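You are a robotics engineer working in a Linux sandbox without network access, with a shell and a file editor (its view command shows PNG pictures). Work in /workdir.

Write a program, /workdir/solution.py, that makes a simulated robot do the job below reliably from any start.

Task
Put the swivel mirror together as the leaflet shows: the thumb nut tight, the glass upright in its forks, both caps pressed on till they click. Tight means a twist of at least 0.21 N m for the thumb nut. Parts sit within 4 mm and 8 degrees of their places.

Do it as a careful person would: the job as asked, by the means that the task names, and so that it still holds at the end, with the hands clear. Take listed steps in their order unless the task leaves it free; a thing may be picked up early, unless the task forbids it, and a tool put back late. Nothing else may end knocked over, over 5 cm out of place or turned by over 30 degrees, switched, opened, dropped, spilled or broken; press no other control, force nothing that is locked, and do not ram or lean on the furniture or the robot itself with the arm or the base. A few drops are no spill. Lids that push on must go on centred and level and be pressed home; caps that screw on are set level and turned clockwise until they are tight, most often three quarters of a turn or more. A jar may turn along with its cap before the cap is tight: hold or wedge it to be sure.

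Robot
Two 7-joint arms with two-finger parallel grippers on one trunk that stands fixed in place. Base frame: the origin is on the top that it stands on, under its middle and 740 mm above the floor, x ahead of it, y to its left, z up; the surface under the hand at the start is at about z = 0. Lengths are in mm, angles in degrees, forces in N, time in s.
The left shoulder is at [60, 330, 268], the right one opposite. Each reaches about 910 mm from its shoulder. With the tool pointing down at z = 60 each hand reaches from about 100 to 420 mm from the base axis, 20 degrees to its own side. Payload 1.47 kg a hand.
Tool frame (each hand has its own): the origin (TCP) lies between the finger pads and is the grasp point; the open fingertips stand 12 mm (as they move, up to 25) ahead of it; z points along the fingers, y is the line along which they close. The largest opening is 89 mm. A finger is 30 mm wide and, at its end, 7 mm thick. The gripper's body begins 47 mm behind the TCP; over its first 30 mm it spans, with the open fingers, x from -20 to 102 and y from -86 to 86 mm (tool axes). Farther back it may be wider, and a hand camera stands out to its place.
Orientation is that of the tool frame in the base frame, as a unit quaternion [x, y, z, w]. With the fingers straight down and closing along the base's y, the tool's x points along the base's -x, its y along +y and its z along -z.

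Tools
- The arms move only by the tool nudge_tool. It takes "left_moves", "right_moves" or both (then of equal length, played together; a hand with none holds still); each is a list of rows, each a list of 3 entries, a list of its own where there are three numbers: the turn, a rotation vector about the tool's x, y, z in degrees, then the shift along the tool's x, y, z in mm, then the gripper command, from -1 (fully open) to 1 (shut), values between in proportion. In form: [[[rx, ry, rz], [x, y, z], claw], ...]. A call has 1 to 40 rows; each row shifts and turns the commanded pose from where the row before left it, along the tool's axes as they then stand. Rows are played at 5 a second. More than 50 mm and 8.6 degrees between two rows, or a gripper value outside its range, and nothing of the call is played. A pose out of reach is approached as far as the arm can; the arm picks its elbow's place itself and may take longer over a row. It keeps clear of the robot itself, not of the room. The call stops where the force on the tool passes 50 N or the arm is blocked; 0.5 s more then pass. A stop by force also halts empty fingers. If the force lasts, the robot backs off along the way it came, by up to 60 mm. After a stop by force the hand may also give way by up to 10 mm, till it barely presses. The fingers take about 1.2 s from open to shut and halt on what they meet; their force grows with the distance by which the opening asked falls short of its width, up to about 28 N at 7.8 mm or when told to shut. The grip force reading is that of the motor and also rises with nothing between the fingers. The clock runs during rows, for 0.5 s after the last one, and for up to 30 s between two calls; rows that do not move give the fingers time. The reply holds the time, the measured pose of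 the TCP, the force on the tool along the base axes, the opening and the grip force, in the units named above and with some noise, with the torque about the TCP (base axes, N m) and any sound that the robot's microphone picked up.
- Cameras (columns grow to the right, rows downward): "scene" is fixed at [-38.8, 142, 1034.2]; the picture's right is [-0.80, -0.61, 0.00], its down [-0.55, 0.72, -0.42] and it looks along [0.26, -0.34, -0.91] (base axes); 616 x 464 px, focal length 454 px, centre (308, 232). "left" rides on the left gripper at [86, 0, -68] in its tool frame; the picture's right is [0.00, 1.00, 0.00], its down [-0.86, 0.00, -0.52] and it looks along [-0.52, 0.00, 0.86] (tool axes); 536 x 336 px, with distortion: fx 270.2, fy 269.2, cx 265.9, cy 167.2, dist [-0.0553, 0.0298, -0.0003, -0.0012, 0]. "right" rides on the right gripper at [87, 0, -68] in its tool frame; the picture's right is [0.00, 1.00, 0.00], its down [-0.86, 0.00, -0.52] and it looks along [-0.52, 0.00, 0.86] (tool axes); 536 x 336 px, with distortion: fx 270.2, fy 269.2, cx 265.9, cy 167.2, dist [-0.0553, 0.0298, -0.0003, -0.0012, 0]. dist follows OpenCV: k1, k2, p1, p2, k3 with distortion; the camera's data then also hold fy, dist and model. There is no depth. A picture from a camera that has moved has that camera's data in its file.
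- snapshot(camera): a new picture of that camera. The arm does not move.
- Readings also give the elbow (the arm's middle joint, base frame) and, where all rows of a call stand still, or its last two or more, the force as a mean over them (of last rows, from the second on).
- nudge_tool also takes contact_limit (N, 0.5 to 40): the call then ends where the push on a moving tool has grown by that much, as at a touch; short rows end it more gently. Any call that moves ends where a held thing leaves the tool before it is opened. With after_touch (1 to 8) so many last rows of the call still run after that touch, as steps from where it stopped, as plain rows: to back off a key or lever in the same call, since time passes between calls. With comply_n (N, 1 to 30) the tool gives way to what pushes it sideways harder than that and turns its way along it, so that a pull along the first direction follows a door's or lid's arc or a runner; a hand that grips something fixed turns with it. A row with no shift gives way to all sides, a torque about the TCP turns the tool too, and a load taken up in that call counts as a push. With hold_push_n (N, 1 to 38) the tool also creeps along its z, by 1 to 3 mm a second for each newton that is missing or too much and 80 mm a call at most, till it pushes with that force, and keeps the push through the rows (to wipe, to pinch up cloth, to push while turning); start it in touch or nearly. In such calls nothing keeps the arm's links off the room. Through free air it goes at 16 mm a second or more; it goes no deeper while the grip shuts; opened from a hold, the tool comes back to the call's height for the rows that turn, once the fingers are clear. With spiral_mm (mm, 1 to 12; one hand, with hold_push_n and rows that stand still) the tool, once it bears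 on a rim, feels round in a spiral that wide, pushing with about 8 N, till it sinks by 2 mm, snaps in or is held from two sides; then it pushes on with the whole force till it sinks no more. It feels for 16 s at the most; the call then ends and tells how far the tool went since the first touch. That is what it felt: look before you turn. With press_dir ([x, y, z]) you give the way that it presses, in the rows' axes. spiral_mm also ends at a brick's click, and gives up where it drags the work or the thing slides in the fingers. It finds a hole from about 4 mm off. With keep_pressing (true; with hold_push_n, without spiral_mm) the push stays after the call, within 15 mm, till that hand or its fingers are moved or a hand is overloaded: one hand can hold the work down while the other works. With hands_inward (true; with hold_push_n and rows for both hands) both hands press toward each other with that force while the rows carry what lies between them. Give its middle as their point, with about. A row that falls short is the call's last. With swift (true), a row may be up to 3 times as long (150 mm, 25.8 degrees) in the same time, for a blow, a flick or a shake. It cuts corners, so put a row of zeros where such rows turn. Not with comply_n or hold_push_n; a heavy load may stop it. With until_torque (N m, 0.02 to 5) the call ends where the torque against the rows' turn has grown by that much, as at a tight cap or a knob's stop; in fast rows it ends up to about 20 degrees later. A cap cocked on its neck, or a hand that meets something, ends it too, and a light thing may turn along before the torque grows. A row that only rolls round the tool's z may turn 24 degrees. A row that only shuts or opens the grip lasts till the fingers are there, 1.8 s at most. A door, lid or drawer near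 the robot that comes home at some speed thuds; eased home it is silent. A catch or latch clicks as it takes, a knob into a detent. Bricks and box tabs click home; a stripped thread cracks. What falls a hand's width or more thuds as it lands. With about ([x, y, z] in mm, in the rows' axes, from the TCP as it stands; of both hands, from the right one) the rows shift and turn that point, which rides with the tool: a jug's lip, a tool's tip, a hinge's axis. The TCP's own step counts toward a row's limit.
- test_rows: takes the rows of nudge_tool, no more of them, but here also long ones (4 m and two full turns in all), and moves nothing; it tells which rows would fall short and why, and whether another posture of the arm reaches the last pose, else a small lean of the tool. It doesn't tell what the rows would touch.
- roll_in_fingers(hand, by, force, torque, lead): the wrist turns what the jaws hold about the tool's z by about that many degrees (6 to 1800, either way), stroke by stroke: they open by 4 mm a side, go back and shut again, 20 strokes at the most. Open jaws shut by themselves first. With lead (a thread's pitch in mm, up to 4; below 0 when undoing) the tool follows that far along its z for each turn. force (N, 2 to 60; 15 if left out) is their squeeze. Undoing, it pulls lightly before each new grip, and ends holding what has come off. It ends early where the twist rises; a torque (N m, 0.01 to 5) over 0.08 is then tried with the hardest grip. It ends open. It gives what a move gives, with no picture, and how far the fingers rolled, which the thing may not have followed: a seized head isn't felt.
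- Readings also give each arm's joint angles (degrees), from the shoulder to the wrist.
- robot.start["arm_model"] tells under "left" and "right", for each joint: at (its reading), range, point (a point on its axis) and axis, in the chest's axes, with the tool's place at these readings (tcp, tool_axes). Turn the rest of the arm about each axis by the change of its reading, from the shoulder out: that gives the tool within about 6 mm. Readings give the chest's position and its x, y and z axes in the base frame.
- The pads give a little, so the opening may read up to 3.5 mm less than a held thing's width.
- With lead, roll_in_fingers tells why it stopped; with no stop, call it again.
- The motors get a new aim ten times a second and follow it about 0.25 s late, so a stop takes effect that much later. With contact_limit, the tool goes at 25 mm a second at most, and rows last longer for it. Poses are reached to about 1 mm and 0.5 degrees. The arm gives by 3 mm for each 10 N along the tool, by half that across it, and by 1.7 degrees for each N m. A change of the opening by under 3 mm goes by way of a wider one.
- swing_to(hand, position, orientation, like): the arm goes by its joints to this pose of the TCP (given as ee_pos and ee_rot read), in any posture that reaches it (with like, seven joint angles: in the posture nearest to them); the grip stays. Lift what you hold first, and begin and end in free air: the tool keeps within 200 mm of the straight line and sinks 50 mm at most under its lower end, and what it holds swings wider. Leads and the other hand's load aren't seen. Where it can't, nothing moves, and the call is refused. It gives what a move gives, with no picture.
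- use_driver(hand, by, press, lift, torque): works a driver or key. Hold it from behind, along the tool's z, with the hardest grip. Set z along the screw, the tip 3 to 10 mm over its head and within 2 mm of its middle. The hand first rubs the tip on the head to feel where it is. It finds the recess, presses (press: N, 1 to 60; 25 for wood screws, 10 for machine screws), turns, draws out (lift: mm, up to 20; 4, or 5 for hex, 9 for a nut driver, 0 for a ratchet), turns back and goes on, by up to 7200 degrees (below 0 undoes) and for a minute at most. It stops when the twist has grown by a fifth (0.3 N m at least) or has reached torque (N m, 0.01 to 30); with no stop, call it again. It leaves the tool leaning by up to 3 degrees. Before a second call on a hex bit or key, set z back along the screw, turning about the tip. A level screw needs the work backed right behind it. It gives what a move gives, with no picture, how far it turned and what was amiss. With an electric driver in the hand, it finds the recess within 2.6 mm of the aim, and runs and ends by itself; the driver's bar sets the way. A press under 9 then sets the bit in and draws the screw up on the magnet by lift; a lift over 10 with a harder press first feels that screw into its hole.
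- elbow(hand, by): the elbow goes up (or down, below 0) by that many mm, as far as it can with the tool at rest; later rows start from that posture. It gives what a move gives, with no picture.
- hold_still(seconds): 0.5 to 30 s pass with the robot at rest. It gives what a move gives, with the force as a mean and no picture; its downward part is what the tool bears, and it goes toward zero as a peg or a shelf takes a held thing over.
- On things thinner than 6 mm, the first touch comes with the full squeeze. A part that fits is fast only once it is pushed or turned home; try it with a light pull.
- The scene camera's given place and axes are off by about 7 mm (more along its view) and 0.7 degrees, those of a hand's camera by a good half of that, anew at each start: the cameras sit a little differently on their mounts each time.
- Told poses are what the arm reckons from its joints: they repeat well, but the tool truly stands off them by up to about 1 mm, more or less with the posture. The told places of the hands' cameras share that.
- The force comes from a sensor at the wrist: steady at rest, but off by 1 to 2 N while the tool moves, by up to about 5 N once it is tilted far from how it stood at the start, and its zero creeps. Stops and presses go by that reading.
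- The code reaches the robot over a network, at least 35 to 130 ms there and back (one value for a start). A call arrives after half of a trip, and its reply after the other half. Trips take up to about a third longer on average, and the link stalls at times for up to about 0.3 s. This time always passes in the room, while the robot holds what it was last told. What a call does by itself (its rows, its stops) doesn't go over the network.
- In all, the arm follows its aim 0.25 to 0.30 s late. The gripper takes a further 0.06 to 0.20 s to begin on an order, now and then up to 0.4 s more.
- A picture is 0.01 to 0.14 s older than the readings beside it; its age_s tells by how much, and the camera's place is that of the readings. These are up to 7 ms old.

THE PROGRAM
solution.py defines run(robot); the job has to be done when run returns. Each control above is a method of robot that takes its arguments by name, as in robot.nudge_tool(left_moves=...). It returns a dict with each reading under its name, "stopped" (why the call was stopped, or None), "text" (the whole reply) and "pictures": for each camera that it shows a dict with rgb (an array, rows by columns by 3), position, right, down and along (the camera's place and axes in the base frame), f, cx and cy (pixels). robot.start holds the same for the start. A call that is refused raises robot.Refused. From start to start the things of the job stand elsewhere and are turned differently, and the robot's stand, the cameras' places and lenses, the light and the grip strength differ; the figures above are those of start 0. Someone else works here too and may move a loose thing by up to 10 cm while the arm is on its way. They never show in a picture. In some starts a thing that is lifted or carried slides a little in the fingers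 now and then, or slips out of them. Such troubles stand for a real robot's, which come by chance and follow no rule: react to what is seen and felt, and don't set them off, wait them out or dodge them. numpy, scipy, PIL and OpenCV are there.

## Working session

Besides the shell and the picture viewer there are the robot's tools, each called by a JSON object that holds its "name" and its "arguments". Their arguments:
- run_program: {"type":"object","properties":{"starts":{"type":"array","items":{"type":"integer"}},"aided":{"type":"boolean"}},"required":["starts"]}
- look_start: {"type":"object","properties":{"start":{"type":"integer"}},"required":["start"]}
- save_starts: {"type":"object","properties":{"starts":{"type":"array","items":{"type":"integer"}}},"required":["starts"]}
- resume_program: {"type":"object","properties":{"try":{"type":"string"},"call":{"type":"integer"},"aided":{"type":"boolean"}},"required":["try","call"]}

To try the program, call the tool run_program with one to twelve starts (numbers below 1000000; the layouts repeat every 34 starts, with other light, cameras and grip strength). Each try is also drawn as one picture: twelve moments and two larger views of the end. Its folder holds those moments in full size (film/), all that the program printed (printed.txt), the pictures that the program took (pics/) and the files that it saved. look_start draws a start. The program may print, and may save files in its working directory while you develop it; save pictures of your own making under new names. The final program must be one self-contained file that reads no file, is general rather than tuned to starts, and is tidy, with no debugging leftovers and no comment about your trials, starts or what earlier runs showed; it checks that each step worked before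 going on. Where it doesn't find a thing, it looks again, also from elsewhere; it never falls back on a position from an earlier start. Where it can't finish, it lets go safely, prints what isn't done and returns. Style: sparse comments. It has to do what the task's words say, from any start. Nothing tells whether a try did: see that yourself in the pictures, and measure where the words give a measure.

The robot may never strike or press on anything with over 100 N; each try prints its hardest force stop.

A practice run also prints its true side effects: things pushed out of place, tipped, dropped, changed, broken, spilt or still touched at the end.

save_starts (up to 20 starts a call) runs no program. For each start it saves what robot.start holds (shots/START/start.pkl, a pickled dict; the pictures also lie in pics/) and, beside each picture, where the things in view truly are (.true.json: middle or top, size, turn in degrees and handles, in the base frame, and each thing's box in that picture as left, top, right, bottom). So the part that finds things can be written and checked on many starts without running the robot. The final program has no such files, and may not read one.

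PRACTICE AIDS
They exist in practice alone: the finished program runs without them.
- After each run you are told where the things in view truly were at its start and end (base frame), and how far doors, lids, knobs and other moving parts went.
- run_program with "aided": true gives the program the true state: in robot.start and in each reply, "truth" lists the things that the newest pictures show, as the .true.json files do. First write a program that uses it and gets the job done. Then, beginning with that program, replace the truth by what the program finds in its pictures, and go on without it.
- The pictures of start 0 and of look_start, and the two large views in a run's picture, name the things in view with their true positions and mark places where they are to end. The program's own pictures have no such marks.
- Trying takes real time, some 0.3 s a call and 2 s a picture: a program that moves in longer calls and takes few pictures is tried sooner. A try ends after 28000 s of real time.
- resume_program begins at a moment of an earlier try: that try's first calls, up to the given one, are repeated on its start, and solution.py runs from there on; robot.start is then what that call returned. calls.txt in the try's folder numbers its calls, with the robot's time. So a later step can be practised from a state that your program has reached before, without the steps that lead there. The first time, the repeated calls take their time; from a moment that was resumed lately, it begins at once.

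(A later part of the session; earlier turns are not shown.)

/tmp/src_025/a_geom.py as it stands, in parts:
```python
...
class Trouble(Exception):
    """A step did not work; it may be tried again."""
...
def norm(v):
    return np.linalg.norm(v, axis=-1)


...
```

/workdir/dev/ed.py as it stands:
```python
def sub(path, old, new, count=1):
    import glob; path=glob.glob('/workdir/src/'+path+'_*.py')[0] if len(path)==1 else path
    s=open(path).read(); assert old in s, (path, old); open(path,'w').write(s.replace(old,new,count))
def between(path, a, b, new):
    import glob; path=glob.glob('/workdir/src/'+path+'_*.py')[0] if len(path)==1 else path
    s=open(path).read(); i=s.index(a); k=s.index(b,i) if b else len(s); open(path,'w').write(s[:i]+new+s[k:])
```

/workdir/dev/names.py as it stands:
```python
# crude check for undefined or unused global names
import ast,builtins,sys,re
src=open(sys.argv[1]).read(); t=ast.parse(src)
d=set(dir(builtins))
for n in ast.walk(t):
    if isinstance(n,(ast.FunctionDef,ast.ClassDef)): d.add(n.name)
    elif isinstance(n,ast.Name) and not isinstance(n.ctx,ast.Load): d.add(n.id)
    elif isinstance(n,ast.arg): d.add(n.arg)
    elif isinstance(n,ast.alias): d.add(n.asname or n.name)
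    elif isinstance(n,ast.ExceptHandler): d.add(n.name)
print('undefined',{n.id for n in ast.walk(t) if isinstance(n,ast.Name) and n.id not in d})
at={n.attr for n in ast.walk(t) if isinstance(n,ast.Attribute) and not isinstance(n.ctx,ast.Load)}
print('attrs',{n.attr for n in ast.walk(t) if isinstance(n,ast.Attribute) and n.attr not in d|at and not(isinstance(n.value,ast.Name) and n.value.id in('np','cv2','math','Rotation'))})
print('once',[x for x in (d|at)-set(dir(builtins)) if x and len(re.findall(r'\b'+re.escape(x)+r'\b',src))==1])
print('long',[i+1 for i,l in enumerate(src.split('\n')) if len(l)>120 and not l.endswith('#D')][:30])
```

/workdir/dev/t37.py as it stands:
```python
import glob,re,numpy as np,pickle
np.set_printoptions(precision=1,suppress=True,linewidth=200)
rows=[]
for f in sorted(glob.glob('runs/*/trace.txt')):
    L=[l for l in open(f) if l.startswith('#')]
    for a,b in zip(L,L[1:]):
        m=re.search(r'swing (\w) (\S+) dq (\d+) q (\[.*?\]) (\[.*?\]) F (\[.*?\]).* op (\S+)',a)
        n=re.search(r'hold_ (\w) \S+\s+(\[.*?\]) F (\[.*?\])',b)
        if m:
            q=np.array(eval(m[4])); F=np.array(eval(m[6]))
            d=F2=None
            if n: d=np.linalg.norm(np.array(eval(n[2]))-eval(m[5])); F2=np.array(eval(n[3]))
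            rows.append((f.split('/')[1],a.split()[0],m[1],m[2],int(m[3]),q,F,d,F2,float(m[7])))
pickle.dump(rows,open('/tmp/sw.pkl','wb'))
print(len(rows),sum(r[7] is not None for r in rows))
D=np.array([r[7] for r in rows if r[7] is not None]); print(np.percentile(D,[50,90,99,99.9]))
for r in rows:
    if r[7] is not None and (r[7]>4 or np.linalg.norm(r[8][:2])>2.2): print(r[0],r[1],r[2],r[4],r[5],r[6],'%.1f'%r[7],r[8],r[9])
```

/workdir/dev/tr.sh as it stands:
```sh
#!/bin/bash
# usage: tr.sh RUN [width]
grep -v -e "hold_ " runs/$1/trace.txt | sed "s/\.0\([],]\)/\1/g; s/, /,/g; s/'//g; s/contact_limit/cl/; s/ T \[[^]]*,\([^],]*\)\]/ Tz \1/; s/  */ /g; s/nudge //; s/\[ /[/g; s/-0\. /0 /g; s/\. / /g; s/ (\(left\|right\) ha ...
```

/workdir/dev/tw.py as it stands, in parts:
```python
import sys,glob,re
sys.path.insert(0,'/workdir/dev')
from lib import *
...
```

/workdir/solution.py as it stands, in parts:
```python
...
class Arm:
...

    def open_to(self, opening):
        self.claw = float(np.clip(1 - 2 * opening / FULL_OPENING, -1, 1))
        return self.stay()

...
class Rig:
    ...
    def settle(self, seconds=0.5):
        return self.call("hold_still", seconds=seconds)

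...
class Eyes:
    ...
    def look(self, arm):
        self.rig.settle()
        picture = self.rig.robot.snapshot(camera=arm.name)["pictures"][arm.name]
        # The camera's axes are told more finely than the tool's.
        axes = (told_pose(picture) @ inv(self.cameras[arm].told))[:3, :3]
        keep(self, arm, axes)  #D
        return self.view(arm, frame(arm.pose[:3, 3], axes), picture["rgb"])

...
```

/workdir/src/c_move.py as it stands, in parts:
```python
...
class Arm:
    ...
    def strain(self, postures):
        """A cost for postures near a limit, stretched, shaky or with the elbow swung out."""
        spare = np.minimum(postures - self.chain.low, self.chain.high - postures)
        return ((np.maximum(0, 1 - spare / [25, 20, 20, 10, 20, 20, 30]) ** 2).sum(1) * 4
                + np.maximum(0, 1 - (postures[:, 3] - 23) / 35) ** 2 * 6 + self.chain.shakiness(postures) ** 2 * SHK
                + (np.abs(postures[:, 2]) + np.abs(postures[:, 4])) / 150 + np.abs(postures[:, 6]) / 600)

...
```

```bash
cd /workdir && pkill -f t11.py; cat > /tmp/e.py <<'E'
import sys; sys.path.insert(0,'/workdir/dev')
from ed import *
sub('c','** 2 * SHK','** 2 * 20')
sub('c','''    def open_to(self, opening):''','''    def come_to_rest(self):
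        before = self.pose
        self.rig.settle()
        if norm((self.pose - before)[:3, 3]) > 4:
            self.shunned.append(self.posture)
            raise Trouble(f"the {self.name} arm doesn't come to rest")

    def open_to(self, opening):''')
sub('h','''        self.rig.settle()
        picture''','''        arm.come_to_rest()
        picture''')
E
python3 /tmp/e.py; dev/build.sh; python3 dev/names.py solution.py | head -1; cat src/a_geom.py | sed -n 1,60p
```

```text
2185 solution.py
undefined set()
"""Assembles the swivel mirror: dish, sleeve, cross bar, thumb nut, posts, glass, caps."""
import math
import re
from contextlib import contextmanager, suppress
from copy import copy
from dataclasses import dataclass, replace
from functools import cached_property, partial
from itertools import product

import cv2
import numpy as np
from scipy.sparse.csgraph import dijkstra
from scipy.spatial.transform import Rotation

HANDS = ("left", "right")
X, Y, Z = np.eye(3)


class Trouble(Exception):
    """A step did not work; it may be tried again."""
    weight = 1


class Missing(Trouble):
    """A whole search hasn't turned a thing up."""
    weight = 6


class NoWay(Trouble):
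    """An arm can't get to where it is wanted."""


# ---------------------------------------------------------------- geometry

def norm(v):
    return np.linalg.norm(v, axis=-1)


def unit(v):
    return v / np.maximum(norm(v), 1e-9)[..., None]


def turn(vector):
    return Rotation.from_rotvec(vector, degrees=True).as_matrix()


def turn_of(matrix):
    return Rotation.from_matrix(matrix).as_rotvec(degrees=True)


def frame(place=(0, 0, 0), axes=np.eye(3)):
    pose = np.eye(4)
    pose[:3, :3], pose[:3, 3] = axes, place
    return pose


def spin(vector):
    return frame(axes=turn(vector))
```

{"name": "run_program", "arguments": {"starts": [237,235,241,244,238,223,215,216,217,218,219,220], "aided": true}}

```text
start 237: the program ran to its end; ended at 619 s after 360 calls; force stops 0; side effects: none; picture: runs/029_start237/film.png
truly, at the start (base frame, mm): mirror foot middle [392.0, -241.0, 62.0], turned 80.0 degrees; trinket dish middle [186.0, -159.0, 9.0], turned -91.0 degrees; stem sleeve middle [484.0, 132.0, 30.0], turned -154.0 degrees; cross bar middle [379.0, -64.0, 8.0], turned -39.0 degrees; fork post middle [188.0, -267.0, 61.0], turned -54.0 degrees; fork post middle [225.0, -319.0, 61.0], turned -54.0 degrees; round mirror middle [401.0, -444.0, 64.0], turned -125.0 degrees; thumb nut middle [117.0, 101.0, 8.0], turned 17.0 degrees; post cap middle [199.0, -580.0, 11.0], turned 88.0 degrees; post cap middle [426.0, -600.0, 11.0], turned 74.0 degrees; leaflet middle [665.0, -232.0, 133.0], turned -89.0 degrees; mirror holder middle [401.0, -444.0, 15.0], turned -125.0 degrees; post holder middle [207.0, -293.0, 9.0], turned -54.0 degrees
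truly, at the end (base frame, mm): mirror foot middle [392.0, -242.0, 62.0], turned 79.0 degrees; trinket dish middle [391.0, -242.0, 27.0], turned -81.0 degrees; stem sleeve middle [392.0, -241.0, 66.0], turned 170.0 degrees; cross bar middle [391.0, -242.0, 104.0], turned -22.0 degrees; fork post middle [460.0, -269.0, 154.0], turned 158.0 degrees; fork post middle [322.0, -215.0, 154.0], turned -22.0 degrees; round mirror middle [392.0, -242.0, 194.0], turned 158.0 degrees; thumb nut middle [392.0, -242.0, 119.0], turned 91.0 degrees; post cap middle [322.0, -215.0, 214.0], turned -55.0 degrees; post cap middle [460.0, -269.0, 214.0], turned 81.0 degrees; leaflet middle [665.0, -232.0, 133.0], turned -89.0 degrees; post holder middle [206.0, -293.0, 9.0], turned -54.0 degrees; mirror holder middle [400.0, -444.0, 15.0], turned -125.0 degrees
The mirror is put together.

start 235: the program ran to its end; ended at 631 s after 363 calls; force stops 0; side effects: none; picture: runs/029_start235/film.png
truly, at the start (base frame, mm): mirror foot middle [442.0, -199.0, 62.0], turned 121.0 degrees; trinket dish middle [116.0, -138.0, 9.0], turned -72.0 degrees; stem sleeve middle [287.0, -232.0, 30.0], turned 83.0 degrees; cross bar middle [378.0, 125.0, 8.0], turned -82.0 degrees; fork post middle [210.0, -365.0, 61.0], turned -88.0 degrees; fork post middle [212.0, -429.0, 61.0], turned -88.0 degrees; round mirror middle [355.0, -452.0, 64.0], turned -116.0 degrees; thumb nut middle [272.0, 195.0, 8.0], turned 12.0 degrees; post cap middle [226.0, -253.0, 11.0], turned -34.0 degrees; post cap middle [285.0, -581.0, 11.0], turned 162.0 degrees; leaflet middle [672.0, -174.0, 133.0], turned -89.0 degrees
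truly, at the end (base frame, mm): mirror foot middle [441.0, -200.0, 62.0], turned 121.0 degrees; trinket dish middle [441.0, -201.0, 27.0], turned 63.0 degrees; stem sleeve middle [441.0, -200.0, 66.0], turned 92.0 degrees; cross bar middle [441.0, -201.0, 104.0], turned -161.0 degrees; fork post middle [511.0, -177.0, 154.0], turned 18.0 degrees; fork post middle [371.0, -224.0, 154.0], turned -161.0 degrees; round mirror middle [442.0, -201.0, 194.0], turned -161.0 degrees; thumb nut middle [441.0, -200.0, 119.0], turned 108.0 degrees; post cap middle [511.0, -177.0, 214.0], turned -158.0 degrees; post cap middle [371.0, -224.0, 214.0], turned 45.0 degrees; leaflet middle [672.0, -174.0, 133.0], turned -89.0 degrees; mirror holder middle [354.0, -452.0, 15.0], turned -115.0 degrees
The mirror is put together.

start 241: the program ran to its end; ended at 623 s after 356 calls; force stops 0; side effects: none; picture: runs/029_start241/film.png
truly, at the start (base frame, mm): mirror foot middle [421.0, -253.0, 62.0], turned 114.0 degrees; trinket dish middle [312.0, -3.0, 9.0], turned 87.0 degrees; stem sleeve middle [186.0, -16.0, 30.0], turned -100.0 degrees; cross bar middle [230.0, 251.0, 8.0], turned 105.0 degrees; fork post middle [198.0, -323.0, 61.0], turned -85.0 degrees; fork post middle [204.0, -387.0, 61.0], turned -85.0 degrees; round mirror middle [391.0, -470.0, 64.0], turned -89.0 degrees; thumb nut middle [458.0, 62.0, 8.0], turned 145.0 degrees; post cap middle [258.0, -252.0, 11.0], turned -132.0 degrees; post cap middle [301.0, -461.0, 11.0], turned -20.0 degrees; mirror holder middle [391.0, -470.0, 15.0], turned -89.0 degrees; post holder middle [201.0, -355.0, 9.0], turned -85.0 degrees; leaflet middle [674.0, -207.0, 133.0], turned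 -94.0 degrees
truly, at the end (base frame, mm): mirror foot middle [427.0, -254.0, 62.0], turned 110.0 degrees; trinket dish middle [427.0, -254.0, 27.0], turned 68.0 degrees; stem sleeve middle [427.0, -254.0, 66.0], turned -88.0 degrees; cross bar middle [427.0, -253.0, 104.0], turned 156.0 degrees; fork post middle [495.0, -283.0, 154.0], turned 156.0 degrees; fork post middle [360.0, -223.0, 154.0], turned -24.0 degrees; round mirror middle [428.0, -254.0, 194.0], turned -24.0 degrees; thumb nut middle [427.0, -254.0, 119.0], turned -102.0 degrees; post cap middle [495.0, -283.0, 214.0], turned 59.0 degrees; post cap middle [360.0, -223.0, 214.0], turned 166.0 degrees; leaflet middle [674.0, -207.0, 133.0], turned -94.0 degrees; mirror holder middle [391.0, -470.0, 15.0], turned -89.0 degrees; post holder middle [201.0, -355.0, 9.0], turned -85.0 degrees
The mirror is put together.

start 244: the program ran to its end; ended at 641 s after 368 calls; force stops 0; side effects: none; picture: runs/029_start244/film.png
truly, at the start (base frame, mm): mirror foot middle [342.0, -298.0, 62.0], turned 87.0 degrees; trinket dish middle [283.0, -58.0, 9.0], turned -21.0 degrees; stem sleeve middle [397.0, 231.0, 30.0], turned -106.0 degrees; cross bar middle [271.0, 116.0, 8.0], turned -157.0 degrees; fork post middle [155.0, -281.0, 61.0], turned -84.0 degrees; fork post middle [161.0, -344.0, 61.0], turned -84.0 degrees; round mirror middle [366.0, -481.0, 64.0], turned -71.0 degrees; thumb nut middle [415.0, -42.0, 8.0], turned 175.0 degrees; post cap middle [409.0, -592.0, 11.0], turned -177.0 degrees; post cap middle [255.0, -480.0, 11.0], turned 109.0 degrees; leaflet middle [665.0, -193.0, 133.0], turned -88.0 degrees; mirror holder middle [367.0, -481.0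, 15.0], turned -71.0 degrees
truly, at the end (base frame, mm): mirror foot middle [341.0, -297.0, 62.0], turned 85.0 degrees; trinket dish middle [340.0, -297.0, 27.0], turned -30.0 degrees; stem sleeve middle [341.0, -296.0, 66.0], turned -151.0 degrees; cross bar middle [340.0, -297.0, 104.0], turned 98.0 degrees; fork post middle [331.0, -224.0, 154.0], turned -82.0 degrees; fork post middle [350.0, -371.0, 154.0], turned -82.0 degrees; round mirror middle [341.0, -297.0, 194.0], turned -82.0 degrees; thumb nut middle [341.0, -297.0, 119.0], turned 106.0 degrees; post cap middle [331.0, -224.0, 214.0], turned -45.0 degrees; post cap middle [350.0, -371.0, 214.0], turned 65.0 degrees; post holder middle [158.0, -313.0, 9.0], turned -84.0 degrees; mirror holder middle [366.0, -481.0, 15.0], turned -71.0 degrees; leaflet middle [665.0, -193.0, 133.0], turned -88.0 degrees
The mirror is put together.

start 238: the program ran to its end; ended at 695 s after 403 calls; force stops 0; side effects: none; picture: runs/029_start238/film.png
truly, at the start (base frame, mm): mirror foot middle [203.0, -139.0, 62.0], turned -161.0 degrees; trinket dish middle [308.0, 195.0, 9.0], turned 119.0 degrees; stem sleeve middle [77.0, -95.0, 30.0], turned 19.0 degrees; cross bar middle [378.0, -71.0, 8.0], turned -124.0 degrees; fork post middle [207.0, -341.0, 61.0], turned -97.0 degrees; fork post middle [199.0, -404.0, 61.0], turned -97.0 degrees; round mirror middle [347.0, -440.0, 64.0], turned -83.0 degrees; thumb nut middle [190.0, 263.0, 8.0], turned 33.0 degrees; post cap middle [205.0, -263.0, 11.0], turned 102.0 degrees; post cap middle [415.0, -367.0, 11.0], turned -47.0 degrees; leaflet middle [604.0, -66.0, 133.0], turned -86.0 degrees; mirror holder middle [348.0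, -440.0, 15.0], turned -83.0 degrees; post holder middle [203.0, -373.0, 9.0], turned -97.0 degrees
truly, at the end (base frame, mm): mirror foot middle [206.0, -139.0, 62.0], turned -164.0 degrees; trinket dish middle [206.0, -139.0, 27.0], turned 31.0 degrees; stem sleeve middle [207.0, -139.0, 66.0], turned -16.0 degrees; cross bar middle [206.0, -139.0, 104.0], turned -144.0 degrees; fork post middle [266.0, -96.0, 154.0], turned 36.0 degrees; fork post middle [146.0, -183.0, 154.0], turned 36.0 degrees; round mirror middle [206.0, -140.0, 194.0], turned 36.0 degrees; thumb nut middle [206.0, -139.0, 119.0], turned -54.0 degrees; post cap middle [146.0, -183.0, 214.0], turned 111.0 degrees; post cap middle [266.0, -96.0, 214.0], turned -4.0 degrees; post holder middle [203.0, -373.0, 9.0], turned -97.0 degrees
The mirror is put together.

start 223: the program ran to its end; ended at 1040 s after 502 calls; force stops 0; side effects: none; picture: runs/029_start223/film.png
truly, at the start (base frame, mm): mirror foot middle [280.0, 171.0, 62.0], turned 155.0 degrees; trinket dish middle [382.0, 422.0, 9.0], turned 159.0 degrees; stem sleeve middle [273.0, 416.0, 30.0], turned -167.0 degrees; cross bar middle [223.0, 574.0, 8.0], turned -142.0 degrees; fork post middle [222.0, 32.0, 61.0], turned -92.0 degrees; round mirror middle [531.0, -26.0, 64.0], turned -63.0 degrees; thumb nut middle [146.0, 264.0, 8.0], turned 60.0 degrees; post cap middle [350.0, 11.0, 11.0], turned 140.0 degrees; post cap middle [417.0, -29.0, 11.0], turned -25.0 degrees; mirror holder middle [531.0, -26.0, 15.0], turned -63.0 degrees; leaflet middle [609.0, 315.0, 133.0], turned -82.0 degrees; post holder middle [220.0, 0.0, 9.0], turned -92.0 degrees; clipboard middle [630.0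, -280.0, 9.0], turned -96.0 degrees
truly, at the end (base frame, mm): mirror foot middle [287.0, 168.0, 62.0], turned 155.0 degrees; trinket dish middle [286.0, 168.0, 27.0], turned 113.0 degrees; stem sleeve middle [287.0, 168.0, 66.0], turned 136.0 degrees; cross bar middle [287.0, 168.0, 104.0], turned -161.0 degrees; fork post middle [217.0, 144.0, 154.0], turned -160.0 degrees; fork post middle [356.0, 193.0, 154.0], turned 19.0 degrees; round mirror middle [287.0, 169.0, 194.0], turned 19.0 degrees; thumb nut middle [287.0, 168.0, 119.0], turned 106.0 degrees; post cap middle [356.0, 193.0, 214.0], turned 110.0 degrees; post cap middle [217.0, 144.0, 214.0], turned 137.0 degrees; post holder middle [220.0, 1.0, 9.0], turned -92.0 degrees; leaflet middle [609.0, 315.0, 133.0], turned -82.0 degrees
the cross bar slipped out of the left hand
the right arm was held up on its way: None
the right arm was held up on its way: None
the fingers didn't get round the thumb nut
the right arm was held up on its way: None
nudge_tool was refused: row 1 steps farther than a row can; nothing moved
The mirror is put together.

start 215: the program ran to its end; ended at 714 s after 414 calls; force stops 0; side effects: none; picture: runs/029_start215/film.png
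truly, at the start (base frame, mm): mirror foot middle [337.0, -2.0, 62.0], turned -135.0 degrees; trinket dish middle [232.0, -270.0, 9.0], turned 166.0 degrees; stem sleeve middle [339.0, -192.0, 30.0], turned -19.0 degrees; cross bar middle [173.0, 185.0, 8.0], turned 148.0 degrees; fork post middle [421.0, -393.0, 61.0], turned -36.0 degrees; fork post middle [473.0, -430.0, 61.0], turned -36.0 degrees; round mirror middle [537.0, -251.0, 64.0], turned -74.0 degrees; thumb nut middle [72.0, 87.0, 8.0], turned -177.0 degrees; post cap middle [629.0, -194.0, 11.0], turned -116.0 degrees; post cap middle [534.0, -487.0, 11.0], turned -118.0 degrees; leaflet middle [605.0, 60.0, 133.0], turned -46.0 degrees; post holder middle [447.0, -412.0, 9.0], turned -36.0 degrees; mirror holder middle [537.0, -252.0, 15.0], turned -74.0 degrees
truly, at the end (base frame, mm): mirror foot middle [335.0, -1.0, 62.0], turned -138.0 degrees; trinket dish middle [334.0, -1.0, 27.0], turned -170.0 degrees; stem sleeve middle [335.0, -2.0, 66.0], turned -1.0 degrees; cross bar middle [335.0, -1.0, 104.0], turned 56.0 degrees; fork post middle [294.0, -63.0, 154.0], turned 56.0 degrees; fork post middle [377.0, 60.0, 154.0], turned 56.0 degrees; round mirror middle [336.0, 0.0, 194.0], turned 56.0 degrees; thumb nut middle [335.0, -1.0, 119.0], turned -17.0 degrees; post cap middle [377.0, 60.0, 214.0], turned -74.0 degrees; post cap middle [294.0, -63.0, 214.0], turned 142.0 degrees; leaflet middle [605.0, 60.0, 133.0], turned -46.0 degrees
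The mirror is put together.

start 216: the program ran to its end; ended at 753 s after 396 calls; force stops 0; side effects: none; picture: runs/029_start216/film.png
truly, at the start (base frame, mm): mirror foot middle [305.0, -276.0, 62.0], turned -143.0 degrees; trinket dish middle [93.0, 153.0, 9.0], turned 38.0 degrees; stem sleeve middle [381.0, -99.0, 30.0], turned 48.0 degrees; cross bar middle [267.0, 43.0, 8.0], turned -141.0 degrees; fork post middle [443.0, -369.0, 61.0], turned -35.0 degrees; fork post middle [495.0, -405.0, 61.0], turned -35.0 degrees; round mirror middle [605.0, -331.0, 64.0], turned -60.0 degrees; thumb nut middle [144.0, -223.0, 8.0], turned 114.0 degrees; post cap middle [450.0, -192.0, 11.0], turned 68.0 degrees; post cap middle [664.0, -496.0, 11.0], turned -76.0 degrees; leaflet middle [651.0, 33.0, 133.0], turned -43.0 degrees; post holder middle [469.0, -387.0, 9.0], turned -35.0 degrees; mirror holder middle [605.0, -331.0, 15.0], turned -60.0 degrees
truly, at the end (base frame, mm): mirror foot middle [304.0, -276.0, 62.0], turned -144.0 degrees; trinket dish middle [305.0, -276.0, 27.0], turned 143.0 degrees; stem sleeve middle [304.0, -277.0, 66.0], turned 20.0 degrees; cross bar middle [304.0, -277.0, 104.0], turned 178.0 degrees; fork post middle [230.0, -275.0, 154.0], turned -2.0 degrees; fork post middle [378.0, -279.0, 154.0], turned -1.0 degrees; round mirror middle [305.0, -276.0, 194.0], turned -2.0 degrees; thumb nut middle [304.0, -276.0, 119.0], turned -157.0 degrees; post cap middle [378.0, -279.0, 214.0], turned 46.0 degrees; post cap middle [230.0, -275.0, 214.0], turned -69.0 degrees; post holder middle [469.0, -387.0, 9.0], turned -35.0 degrees
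The mirror is put together.

start 217: the program ran to its end; ended at 654 s after 404 calls; force stops 0; side effects: none; picture: runs/029_start217/film.png
truly, at the start (base frame, mm): mirror foot middle [543.0, 61.0, 62.0], turned 128.0 degrees; trinket dish middle [493.0, -203.0, 9.0], turned 32.0 degrees; stem sleeve middle [471.0, -90.0, 30.0], turned -117.0 degrees; cross bar middle [278.0, 100.0, 8.0], turned 16.0 degrees; fork post middle [615.0, -210.0, 61.0], turned 5.0 degrees; fork post middle [678.0, -204.0, 61.0], turned 5.0 degrees; round mirror middle [813.0, 66.0, 64.0], turned 2.0 degrees; thumb nut middle [303.0, 28.0, 8.0], turned -108.0 degrees; post cap middle [527.0, -86.0, 11.0], turned 54.0 degrees; post cap middle [826.0, 201.0, 11.0], turned -54.0 degrees; leaflet middle [537.0, 301.0, 133.0], turned -9.0 degrees; post holder middle [647.0, -207.0, 9.0], turned 5.0 degrees
truly, at the end (base frame, mm): mirror foot middle [543.0, 62.0, 62.0], turned 127.0 degrees; trinket dish middle [543.0, 62.0, 27.0], turned 64.0 degrees; stem sleeve middle [543.0, 62.0, 66.0], turned -85.0 degrees; cross bar middle [543.0, 62.0, 104.0], turned -21.0 degrees; fork post middle [612.0, 36.0, 154.0], turned -21.0 degrees; fork post middle [474.0, 89.0, 154.0], turned -20.0 degrees; round mirror middle [542.0, 63.0, 194.0], turned -21.0 degrees; thumb nut middle [543.0, 62.0, 119.0], turned 49.0 degrees; post cap middle [612.0, 36.0, 214.0], turned 80.0 degrees; post cap middle [474.0, 89.0, 214.0], turned 94.0 degrees; leaflet middle [537.0, 301.0, 133.0], turned -9.0 degrees; mirror holder middle [813.0, 66.0, 15.0], turned 2.0 degrees
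The mirror is put together.

start 218: the program ran to its end; ended at 803 s after 398 calls; force stops 0; side effects: none; picture: runs/029_start218/film.png
truly, at the start (base frame, mm): mirror foot middle [216.0, -79.0, 62.0], turned 75.0 degrees; trinket dish middle [291.0, 454.0, 9.0], turned 60.0 degrees; stem sleeve middle [203.0, 240.0, 30.0], turned 2.0 degrees; cross bar middle [238.0, 101.0, 8.0], turned 87.0 degrees; fork post middle [241.0, -206.0, 61.0], turned -68.0 degrees; fork post middle [265.0, -265.0, 61.0], turned -68.0 degrees; round mirror middle [354.0, -300.0, 64.0], turned -91.0 degrees; thumb nut middle [410.0, 90.0, 8.0], turned 74.0 degrees; post cap middle [299.0, -393.0, 11.0], turned 136.0 degrees; post cap middle [123.0, -208.0, 11.0], turned -20.0 degrees; leaflet middle [579.0, -122.0, 133.0], turned -87.0 degrees; clipboard middle [580.0, -530.0, 9.0], turned -96.0 degrees; mirror holder middle [354.0, -301.0, 15.0], turned -91.0 degrees; post holder middle [253.0, -235.0, 9.0], turned -68.0 degrees
truly, at the end (base frame, mm): mirror foot middle [214.0, -80.0, 62.0], turned 76.0 degrees; trinket dish middle [214.0, -81.0, 27.0], turned -104.0 degrees; stem sleeve middle [215.0, -81.0, 66.0], turned -25.0 degrees; cross bar middle [214.0, -80.0, 104.0], turned 100.0 degrees; fork post middle [227.0, -153.0, 154.0], turned -80.0 degrees; fork post middle [200.0, -8.0, 154.0], turned -79.0 degrees; round mirror middle [214.0, -79.0, 194.0], turned -80.0 degrees; thumb nut middle [214.0, -80.0, 119.0], turned -169.0 degrees; post cap middle [227.0, -153.0, 214.0], turned 47.0 degrees; post cap middle [200.0, -8.0, 214.0], turned 141.0 degrees; post holder middle [253.0, -235.0, 9.0], turned -68.0 degrees; mirror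 holder middle [354.0, -301.0, 15.0], turned -91.0 degrees
the post doesn't go in
the post doesn't go in
The mirror is put together.

start 219: the program ran to its end; ended at 830 s after 449 calls; force stops 0; side effects: none; picture: runs/029_start219/film.png
truly, at the start (base frame, mm): mirror foot middle [163.0, -129.0, 62.0], turned 11.0 degrees; trinket dish middle [199.0, 127.0, 9.0], turned 82.0 degrees; stem sleeve middle [217.0, 272.0, 30.0], turned -63.0 degrees; cross bar middle [359.0, 115.0, 8.0], turned -73.0 degrees; fork post middle [232.0, -263.0, 61.0], turned -107.0 degrees; fork post middle [213.0, -324.0, 61.0], turned -107.0 degrees; round mirror middle [420.0, -347.0, 64.0], turned -74.0 degrees; thumb nut middle [280.0, 20.0, 8.0], turned 32.0 degrees; post cap middle [251.0, -493.0, 11.0], turned 82.0 degrees; post cap middle [394.0, -230.0, 11.0], turned 142.0 degrees; leaflet middle [629.0, -146.0, 133.0], turned -103.0 degrees; mirror holder middle [420.0, -348.0, 15.0], turned -74.0 degrees; post holder middle [222.0, -293.0, 9.0], turned -107.0 degrees
truly, at the end (base frame, mm): mirror foot middle [154.0, -129.0, 62.0], turned 6.0 degrees; trinket dish middle [154.0, -129.0, 27.0], turned 143.0 degrees; stem sleeve middle [153.0, -129.0, 66.0], turned -93.0 degrees; cross bar middle [154.0, -128.0, 104.0], turned -46.0 degrees; fork post middle [206.0, -182.0, 154.0], turned 134.0 degrees; fork post middle [102.0, -75.0, 154.0], turned -46.0 degrees; round mirror middle [153.0, -128.0, 194.0], turned 135.0 degrees; thumb nut middle [154.0, -129.0, 119.0], turned 143.0 degrees; post cap middle [206.0, -182.0, 214.0], turned 79.0 degrees; post cap middle [102.0, -75.0, 214.0], turned -32.0 degrees; post holder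 middle [222.0, -293.0, 9.0], turned -107.0 degrees
the dish is not where it was
The mirror is put together.

start 220: the program ran to its end; ended at 592 s after 357 calls; force stops 0; side effects: none; picture: runs/029_start220/film.png
truly, at the start (base frame, mm): mirror foot middle [416.0, -118.0, 62.0], turned -160.0 degrees; trinket dish middle [245.0, 140.0, 9.0], turned 34.0 degrees; stem sleeve middle [440.0, 53.0, 30.0], turned -31.0 degrees; cross bar middle [367.0, 415.0, 8.0], turned -115.0 degrees; fork post middle [164.0, -158.0, 61.0], turned -91.0 degrees; fork post middle [163.0, -222.0, 61.0], turned -91.0 degrees; round mirror middle [367.0, -334.0, 64.0], turned -80.0 degrees; thumb nut middle [459.0, 211.0, 8.0], turned 76.0 degrees; post cap middle [478.0, -278.0, 11.0], turned -133.0 degrees; post cap middle [219.0, -392.0, 11.0], turned 87.0 degrees; leaflet middle [636.0, 7.0, 133.0], turned -84.0 degrees; mirror holder middle [367.0, -335.0, 15.0], turned -80.0 degrees; clipboard middle [630.0, -580.0, 9.0], turned -96.0 degrees; post holder middle [163.0, -190.0, 9.0], turned -91.0 degrees
truly, at the end (base frame, mm): mirror foot middle [416.0, -118.0, 62.0], turned -160.0 degrees; trinket dish middle [416.0, -117.0, 27.0], turned 1.0 degrees; stem sleeve middle [416.0, -118.0, 66.0], turned -51.0 degrees; cross bar middle [416.0, -118.0, 104.0], turned -160.0 degrees; fork post middle [485.0, -92.0, 154.0], turned -161.0 degrees; fork post middle [346.0, -143.0, 154.0], turned 20.0 degrees; round mirror middle [415.0, -118.0, 194.0], turned 20.0 degrees; thumb nut middle [416.0, -118.0, 119.0], turned -159.0 degrees; post cap middle [485.0, -92.0, 214.0], turned -117.0 degrees; post cap middle [346.0, -143.0, 214.0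], turned -52.0 degrees; leaflet middle [636.0, 7.0, 133.0], turned -84.0 degrees; mirror holder middle [367.0, -335.0, 15.0], turned -80.0 degrees; post holder middle [163.0, -189.0, 9.0], turned -91.0 degrees
The mirror is put together.
```

```bash
cd /workdir && dev/tr.sh 029_start223 230 > /tmp/t.txt; n=$(grep -n "held up" /tmp/t.txt | head -1 | cut -d: -f1); sed -n "$((n-10)),$((n+62))p" /tmp/t.txt
```

```text
 fit cross bar q 0.99 at [280.76 171.46 95.2 ] 20.03 moved [0.05 0 -0.39] [-0.06 0.15 0 ]
DONE fit the cross bar
PLAN thumb nut right 38.04 tilt 55.00 seat [340 -130 0.] lean 0.00 0.00
#154 339/722 r reach_for/open_to/stay [397.8,-420.4,470.1] F [0,0.4,-0.2] Tz -0.01 op 48.30 
 make way left 80 [75 -34 0 106 0 107 -0.] 95.33 True 95.33
#155 341/724 swing l make_way/follow/swing dq 3 q [72,-34,2,106,1,107,-1] [127.3,78.4,470.1] F [0,-0.5,0.2] Tz 0 op 33.60 
#156 344/726 swing r follow/swing/swing dq 0 q [18,19,11,79,15,97,-61] [473.7,-31.4,317] F [0.2,-0.6,1.1] Tz -0.04 op 48.30 
#157 346/727 swing r follow/swing/swing dq 3 q [50,56,25,62,28,90,-121] [155.8,265.2,138.3] F [0.3,-0.6,3.1] Tz -0.09 op 48.30 
#158 swing_to REFUSED it found no way there; nothing moved {hand: right,position: [156.0289025975054,266.57733792251486,88.24739960115673],like: [52.06142332265726,60.51394313161212,21.38539186716642,62.25476603066686,29.207413835
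#159 348/729 r follow/swing/trace [155.9,266,101.5] F [0.3,-0.4,3] Tz -0.06 op 48.30 right hand out of reach,approached as far as the arm can: row 2 (row 2: the arm would meet the robots body; short by 9.0 mm and 0.0 degrees)
PRINT the right arm was held up on its way: None
PLAN thumb nut right 40.92 tilt 42.00 seat [430 120 0.] lean 0.00 0.00
#160 379/784 r reach_for/open_to/stay [155.9,266,101.5] F [0.5,-0.5,3.1] Tz -0.08 op 48.30 
 make way left 60 [15 1 0 75 0 104 -0.] 36.26 True 36.26
#161 382/787 swing l make_way/follow/swing dq 6 q [21,1,-6,75,0,104,0] [493.8,212.9,470.2] F [-0.2,-0.6,0.2] Tz 0 op 33.60 
#162 384/789 swing r travel/follow/swing dq 8 q [52,1,8,75,0,104,-57] [285.5,58.9,470.9] F [0.2,-0.5,0.7] Tz -0.01 op 48.30 
#163 386/790 swing r follow/swing/swing dq 0 q [72,14,-1,103,-1,42,-24] [266.2,254.1,251.2] F [0.4,-0.4,-1.8] Tz 0.02 op 48.30 
#164 swing_to REFUSED it found no way there; nothing moved {hand: right,position: [145.89213386465474,261.13442046346916,89.97918556595144],like: [92.3561374482013,25.89680066019521,-10.944614524277567,132.01161338919505,-2.469907
#165 389/792 r swing/swing/trace [163.3,271.1,105.3] F [1.9,-1.1,-2.6] Tz 0.18 op 48.30 right hand out of reach,approached as far as the arm can: row 9 (row 9: the arm would meet the robots body; short by 20.0 mm and 3.0 degrees)
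PRINT the right arm was held up on its way: None
PLAN thumb nut right 41.78 tilt -32.00 seat [210 -180 0.] lean 0.00 0.00
#166 420/851 r reach_for/open_to/stay [163.7,271.1,105.4] F [1.8,-0.8,-2.4] Tz 0.18 op 48.30 
 make way left 0 [21 2 -6 75 0 104 0.] 36.25 True 36.25
#167 423/854 swing r follow/swing/swing dq 1 q [74,13,-4,102,-3,46,24] [276.6,243.9,264.9] F [0.8,-0.4,-1.6] Tz 0.04 op 48.30 
#168 425/855 swing r follow/swing/swing dq 7 q [67,1,-7,75,0,104,42] [284.5,59.1,469.8] F [0,-0.3,0] Tz -0.01 op 48.30 
#169 426/856 swing r follow/swing/swing dq 1 q [52,30,22,77,-6,86,61] [251.5,196.7,230.4] F [-0.5,0.5,0.2] Tz 0.02 op 48.30 
#170 427/857 swing r swing/swing/swing dq 0 q [45,44,38,78,-10,78,70] [203.2,232.8,134.2] F [-0.2,0,1.2] Tz 0 op 48.30 
#171 swing_to REFUSED it found no way there; nothing moved {hand: right,position: [148.5193817323755,266.12884891073844,90.35011282398807],like: [36.409167540723345,57.46033317293841,52.95390330415855,79.94043925787935,-12.7727402
#172 429/858 r swing/swing/trace [156.8,259.8,93.3] F [-0.4,-0.2,2.1] Tz -0.03 op 48.30 right hand out of reach,approached as far as the arm can: row 4 (row 4: the arm would meet the robots body; short by 12.0 mm and 3.0 degrees)
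#174 SNAP 31 right take/pick/reach_for/look
 track thumb nut 0.96 0.96 0.96 at [145.81 264.48 0.13] -176.57 moved [-1.09 -1.55 0.13] 0.00 bare 0.00
#175 432/862 r pick/reach_for/line {cl: 5} [157.9,258.2,58.8] F [0,0,1.7] Tz -0.01 op 48.30 
PRINT the fingers didnt get round the thumb nut
#176 433/862 r back_out/open_to/stay [157.7,258.3,58.8] F [-0.3,0.1,1.6] Tz -0.01 op 48.30 
#177 435/863 r back_out/rise/line [158.1,257.2,93.2] F [0,0.1,1.4] Tz 0 op 48.30 
PLAN thumb nut right 41.94 tilt -32.00 seat [210 -180 0.] lean 0.00 0.00
#178 466/945 r reach_for/open_to/stay [157.9,257.4,93.1] F [-0.5,0,1.5] Tz 0 op 48.30 
 make way left 6 [-120 1 0 75 0 104 -0.] 45.97 False 45.97
 make way left 5 [-120 -5 0 103 0 83 -0.] 45.97 False 45.97
 make way left 66 [30 1 0 75 0 104 -0.] 35.29 True 45.97
#179 476/967 swing l make_way/follow/swing dq 2 q [28,2,2,74,0,104,0] [448.6,103.9,470.7] F [-0.3,-0.1,0.2] Tz 0 op 33.60 
#180 478/969 swing r travel/follow/swing dq 7 q [68,-4,7,120,1,64,110] [175.8,104.3,239.3] F [-0.2,0.7,-0.2] Tz 0 op 48.30 
#181 swing_to REFUSED it found no way there; nothing moved {hand: right,position: [145.90617742509534,262.8615683076466,90.47713276742331],like: [65.35302532847587,24.229179499712345,17.755673128229475,125.30031199061514,16.344416
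#182 481/972 r follow/swing/trace [145.7,254.3,105.4] F [1.3,-1.2,-1.7] Tz 0.07 op 48.30 right hand out of reach,approached as far as the arm can: row 10 (row 10: the arm would meet the robots body; short by 5.0 mm and 2.0 degrees
PRINT the right arm was held up on its way: None
PLAN thumb nut right 42.37 tilt 55.00 seat [340 -130 0.] lean 0.00 0.00
#183 511/1036 r reach_for/open_to/stay [145.6,254,105.3] F [1.1,-1,-1.6] Tz 0.06 op 48.30 
 make way left 72 [45 1 0 75 0 104 -0.] 45.64 True 45.64
#184 514/1040 swing l make_way/follow/swing dq 10 q [35,2,10,75,0,104,0] [378.1,12.7,470.3] F [-0.5,-0.2,0.1] Tz 0 op 33.60 
#185 514/1041 swing r travel/follow/swing dq 1 q [77,14,5,123,22,16,141] [145.3,253.7,154.6] F [0.7,-0.6,-1.7] Tz 0.03 op 48.30 
#186 swing_to REFUSED it found no way there; nothing moved {hand: right,position: [164.0088306342713,275.6192965892392,90.47724876356631],like: [71.80042603301627,36.317035404776675,-0.33584658150631874,92.3733602304836,35.5777704
#187 518/1046 r swing/swing/trace [163.2,273.2,99.4] F [0.4,-0.8,1] Tz -0.05 op 48.30 right hand out of reach,approached as far as the arm can: row 16 (row 16: the arm would meet the robots body; short by 2.0 mm and 6.0 degrees)
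#188 swing_to REFUSED it found no way there; nothing moved {hand: right,position: [154.93818512057777,265.02854056356125,88.37466940638214],like: [66.70085206603254,58.63407080955335,-5.6716931630126375,61.44672046096721,49.555540
#189 nudge_tool REFUSED row 1 steps farther than a row can; nothing moved 
PRINT nudge_tool was refused: row 1 steps farther than a row can; nothing moved
PLAN thumb nut right 43.05 tilt 42.00 seat [430 120 0.] lean 0.00 0.00
#190 550/1110 r reach_for/open_to/stay [163.2,273.1,99.3] F [0.4,-0.6,0.6] Tz -0.03 op 48.30 
#191 554/1116 swing r travel/follow/swing dq 4 q [72,34,-4,100,56,57,-121] [150.6,261.9,89.6] F [1,-1,1.1] Tz -0.06 op 48.30 
#193 SNAP 32 right take/pick/reach_for/look
 track thumb nut 1.00 1.00 1.00 at [146.04 264.63 0.16] -176.57 moved [0.23 0.15 0.03] -0.00 bare 0.00
#194 558/1121 r pick/reach_for/line {cl: 5} [150.3,261.9,55.5] F [0.7,-1.4,1.1] Tz -0.11 op 48.30 
#196 SNAP 33 right take/pick/reach_for/look
 track thumb nut 1.00 1.00 1.00 at [145.98 264.65 0.41] -176.57 moved [-0.05 0.02 0.26] 0.00 bare 0.00
#197 561/1127 r pick/reach_for/line {cl: 5} [150.5,262,30.5] F [1.1,-1.2,1.2] Tz -0.06 op 48.30 
#198 563/1129 r grip/open_to/stay [150.4,262,30.5] F [1,-1.2,1.4] Tz -0.07 op 30.10 
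#200 SNAP 34 right take/pick/note_grip/look
#201 566/1136 r back_out/rise/line [150.4,261.7,88.9] F [1,-1.4,0.4] Tz -0.09 op 30.10 
 make way left 66 [30 1 0 75 0 104 -0.] 50.41 True 50.41
#202 569/1143 swing l make_way/follow/swing dq 3 q [27,2,3,74,0,104,0] [449.1,103.6,469.8] F [-0.2,0.1,0.3] Tz 0 op 33.60 
#203 571/1147 swing r travel/follow/swing dq 3 q [63,-4,-3,119,0,65,-72] [285,59.5,240.1] F [0.2,0,-0.9] Tz 0 op 30.10 
#204 573/1150 swing r follow/swing/swing dq 0 q [42,14,13,127,2,21,-48] [368.2,124.3,117.9] F [0.6,-0.7,-2.2] Tz 0.04 op 30.10 
#205 574/1154 swing r follow/swing/swing dq 1 q [21,31,30,135,7,-24,-26] [428,115.3,63.2] F [2,-0.5,-3.8] Tz 0.19 op 30.10 
#207 SNAP 35 right fit/deliver/measure_seat/look
```

```bash
cd /workdir && dev/tr.sh 029_start218 190 > /tmp/t.txt; n=$(grep -n "doesn't go in" /tmp/t.txt | head -1 | cut -d: -f1); sed -n "$((n-32)),$((n+50))p" /tmp/t.txt | grep -v ease/line; python3 dev/t37.py | grep 029_
```

```text
029_start223 #30 r 3 [ 53  62  20  64  11  19 -42] [ 2.  -1.4 -1.9] 0.5 [ 2.  -1.6 -2.3] 44.5
029_start223 #45 r 0 [154  24 -81 140  24   0  12] [ 2.1 -0.3 -3.8] 0.4 [ 2.2 -0.6 -4. ] 22.1
029_start223 #205 r 1 [ 21  31  30 135   7 -24 -26] [ 2.  -0.5 -3.8] 0.3 [ 2.1 -0.7 -4. ] 30.1sed: invalid option -- '3'
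Usage: sed [OPTION]... {script-only-if-no-other-script} [input-file]...

  -n, --quiet, --silent
                 suppress automatic printing of pattern space
      --debug
                 annotate program execution
  -e script, --expression=script
                 add the script to the commands to be executed
  -f script-file, --file=script-file
                 add the contents of script-file to the commands to be executed
  --follow-symlinks
                 follow symlinks when processing in place
  -i[SUFFIX], --in-place[=SUFFIX]
                 edit files in place (makes backup if SUFFIX supplied)
  -l N, --line-length=N
                 specify the desired line-wrap length for the 'l' command
  --posix
                 disable all GNU extensions.
  -E, -r, --regexp-extended
                 use extended regular expressions in the script
                 (for portability use POSIX -E).
  -s, --separate
                 consider files as separate rather than as a single,
                 continuous long stream.
      --sandbox
                 operate in sandbox mode (disable e/r/w commands).
  -u, --unbuffered
                 load minimal amounts of data from the input files and flush
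                 the output buffers more often
  -z, --null-data
                 separate lines by NUL characters
      --help     display this help and exit
      --version  output version information and exit

If no -e, --expression, -f, or --file option is given, then the first
non-option argument is taken as the sed script to interpret.  All
remaining arguments are names of input files; if no input files are
specified, then the standard input is read.

GNU sed home page: <https://www.gnu.org/software/sed/>.
General help using GNU software: <https://www.gnu.org/gethelp/>.
```

```bash
cd /workdir && cat dev/t34.py; for s in 19 121 155 189; do ls -d runs/*_start$s; cat runs/*_start$s/printed.txt | cut -c1-100 | tail -5; done; grep -h "PLAN thumb" runs/*_start{121,155,189}/trace.txt
```

```text
from rep import *
import re
QUIET[0]=True
for d in sorted(glob.glob('/workdir/runs/'+sys.argv[1])):
  L=open(d+'/trace.txt').read().split('\n'); r=Rep(d.split('/')[-1]); snap=0; seen=set()
  for l in L:
    if ' SNAP ' in l: snap=int(l.split()[2])
    blocked="robot's body" in l or 'would meet' in l
    if blocked and 'reach_for' not in l and d not in seen: print(d[-12:],'other',l.split()[4]); seen.add(d)
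    if 'reach_for/line' in l:
        r.at(snap,False); a=r.arms[r.L[snap]['cam']]; p=np.array(eval(re.search(r'\} (\[.*?\])',l)[1])); G=a.pose.copy(); G[:3,3]=p
        q=a.chain.solve(G,a.posture)[0]; c,rad=a.balls(q,hand_balls(a.opening)); c=c[0]
        g=np.array([s.distance(c[10:])-rad[10:] for s in a.chain.column()+MAST+a.other.chain.column()]); i=np.unravel_index(g.argmin(),g.shape)
        key=(blocked,i,round(g.min()/3))
        if (blocked or g.min()<36) and key not in seen: print(d[-12:],'BLOCKED' if blocked else 'ok','solid %d ball %d gap %.0f'%(i[0],i[1]+10,g.min()),c[i[1]+10].round()); seen.add(key)
runs/004_start19
snap 21 grip 1.2s
10 10.0 0.0
snap 22 grip 1.0s
0 0.0 22.5
snap 23 grip 1.0s
runs/016_start121
the left arm was held up on its way: None
the left arm was held up on its way: None
the left arm was held up on its way: None
the left arm was held up on its way: None
Not done: fit the thumb nut; tighten the thumb nut; fit the post; fit the post; fit the glass; fit t
runs/024_start155
the fingers shut to 0 mm, which is not the thumb nut's width
the fingers shut to 0 mm, which is not the thumb nut's width
the fingers shut to 0 mm, which is not the thumb nut's width
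the fingers shut to 0 mm, which is not the thumb nut's width
Not done: fit the thumb nut; tighten the thumb nut; fit the post; fit the post; fit the glass; set t
runs/025_start189
the left arm has no clear way
the thumb nut is not where it was
The mirror is put together.
PLAN thumb nut left 20.02 tilt 42.00 seat [370. 570.   0.]
PLAN thumb nut left 21.52 tilt 55.00 seat [ 340. -130.    0.]
PLAN thumb nut left 21.91 tilt 42.00 seat [370. 570.   0.]
PLAN thumb nut left 23.02 tilt 42.00 seat [370. 570.   0.]
PLAN thumb nut left 24.52 tilt 55.00 seat [ 340. -130.    0.]
PLAN thumb nut left 24.91 tilt 42.00 seat [370. 570.   0.]
PLAN thumb nut left 25.33 tilt 42.00 seat [370. 570.   0.]
PLAN thumb nut left 26.02 tilt 42.00 seat [370. 570.   0.]
PLAN thumb nut left 33.36 tilt 55.00 seat [ 340. -130.    0.] lean 0.00 0.00
PLAN thumb nut left 34.82 tilt 55.00 seat [ 340. -130.    0.] lean 0.00 0.00
PLAN thumb nut left 35.02 tilt 55.00 seat [ 340. -130.    0.] lean 0.00 0.00
PLAN thumb nut left 34.25 tilt 55.00 seat [ 340. -130.    0.] lean 0.00 0.00
PLAN thumb nut left 34.46 tilt 55.00 seat [ 340. -130.    0.] lean 0.00 0.00
PLAN thumb nut left 34.51 tilt 55.00 seat [ 340. -130.    0.] lean 0.00 0.00
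PLAN thumb nut left 34.21 tilt 55.00 seat [ 340. -130.    0.] lean 0.00 0.00
PLAN thumb nut left 36.66 tilt 55.00 seat [ 340. -130.    0.] lean 0.00 0.00
PLAN thumb nut left 35.76 tilt 55.00 seat [ 340. -130.    0.] lean 0.00 0.00
PLAN thumb nut left 35.93 tilt 55.00 seat [ 340. -130.    0.] lean 0.00 0.00
PLAN thumb nut left 36.22 tilt 55.00 seat [ 340. -130.    0.] lean 0.00 0.00
PLAN thumb nut left 26.95 tilt 55.00 seat [ 340. -130.    0.] lean 0.00 0.00
PLAN thumb nut left 27.07 tilt 55.00 seat [ 340. -130.    0.] lean 0.00 0.00
PLAN thumb nut right 3.56 tilt 0.00 seat [280.86 170.68 119.96] lean 0.00 0.00
PLAN thumb nut right 3.30 tilt -0.00 seat [280.86 170.68 119.96] lean 0.00 0.00
```

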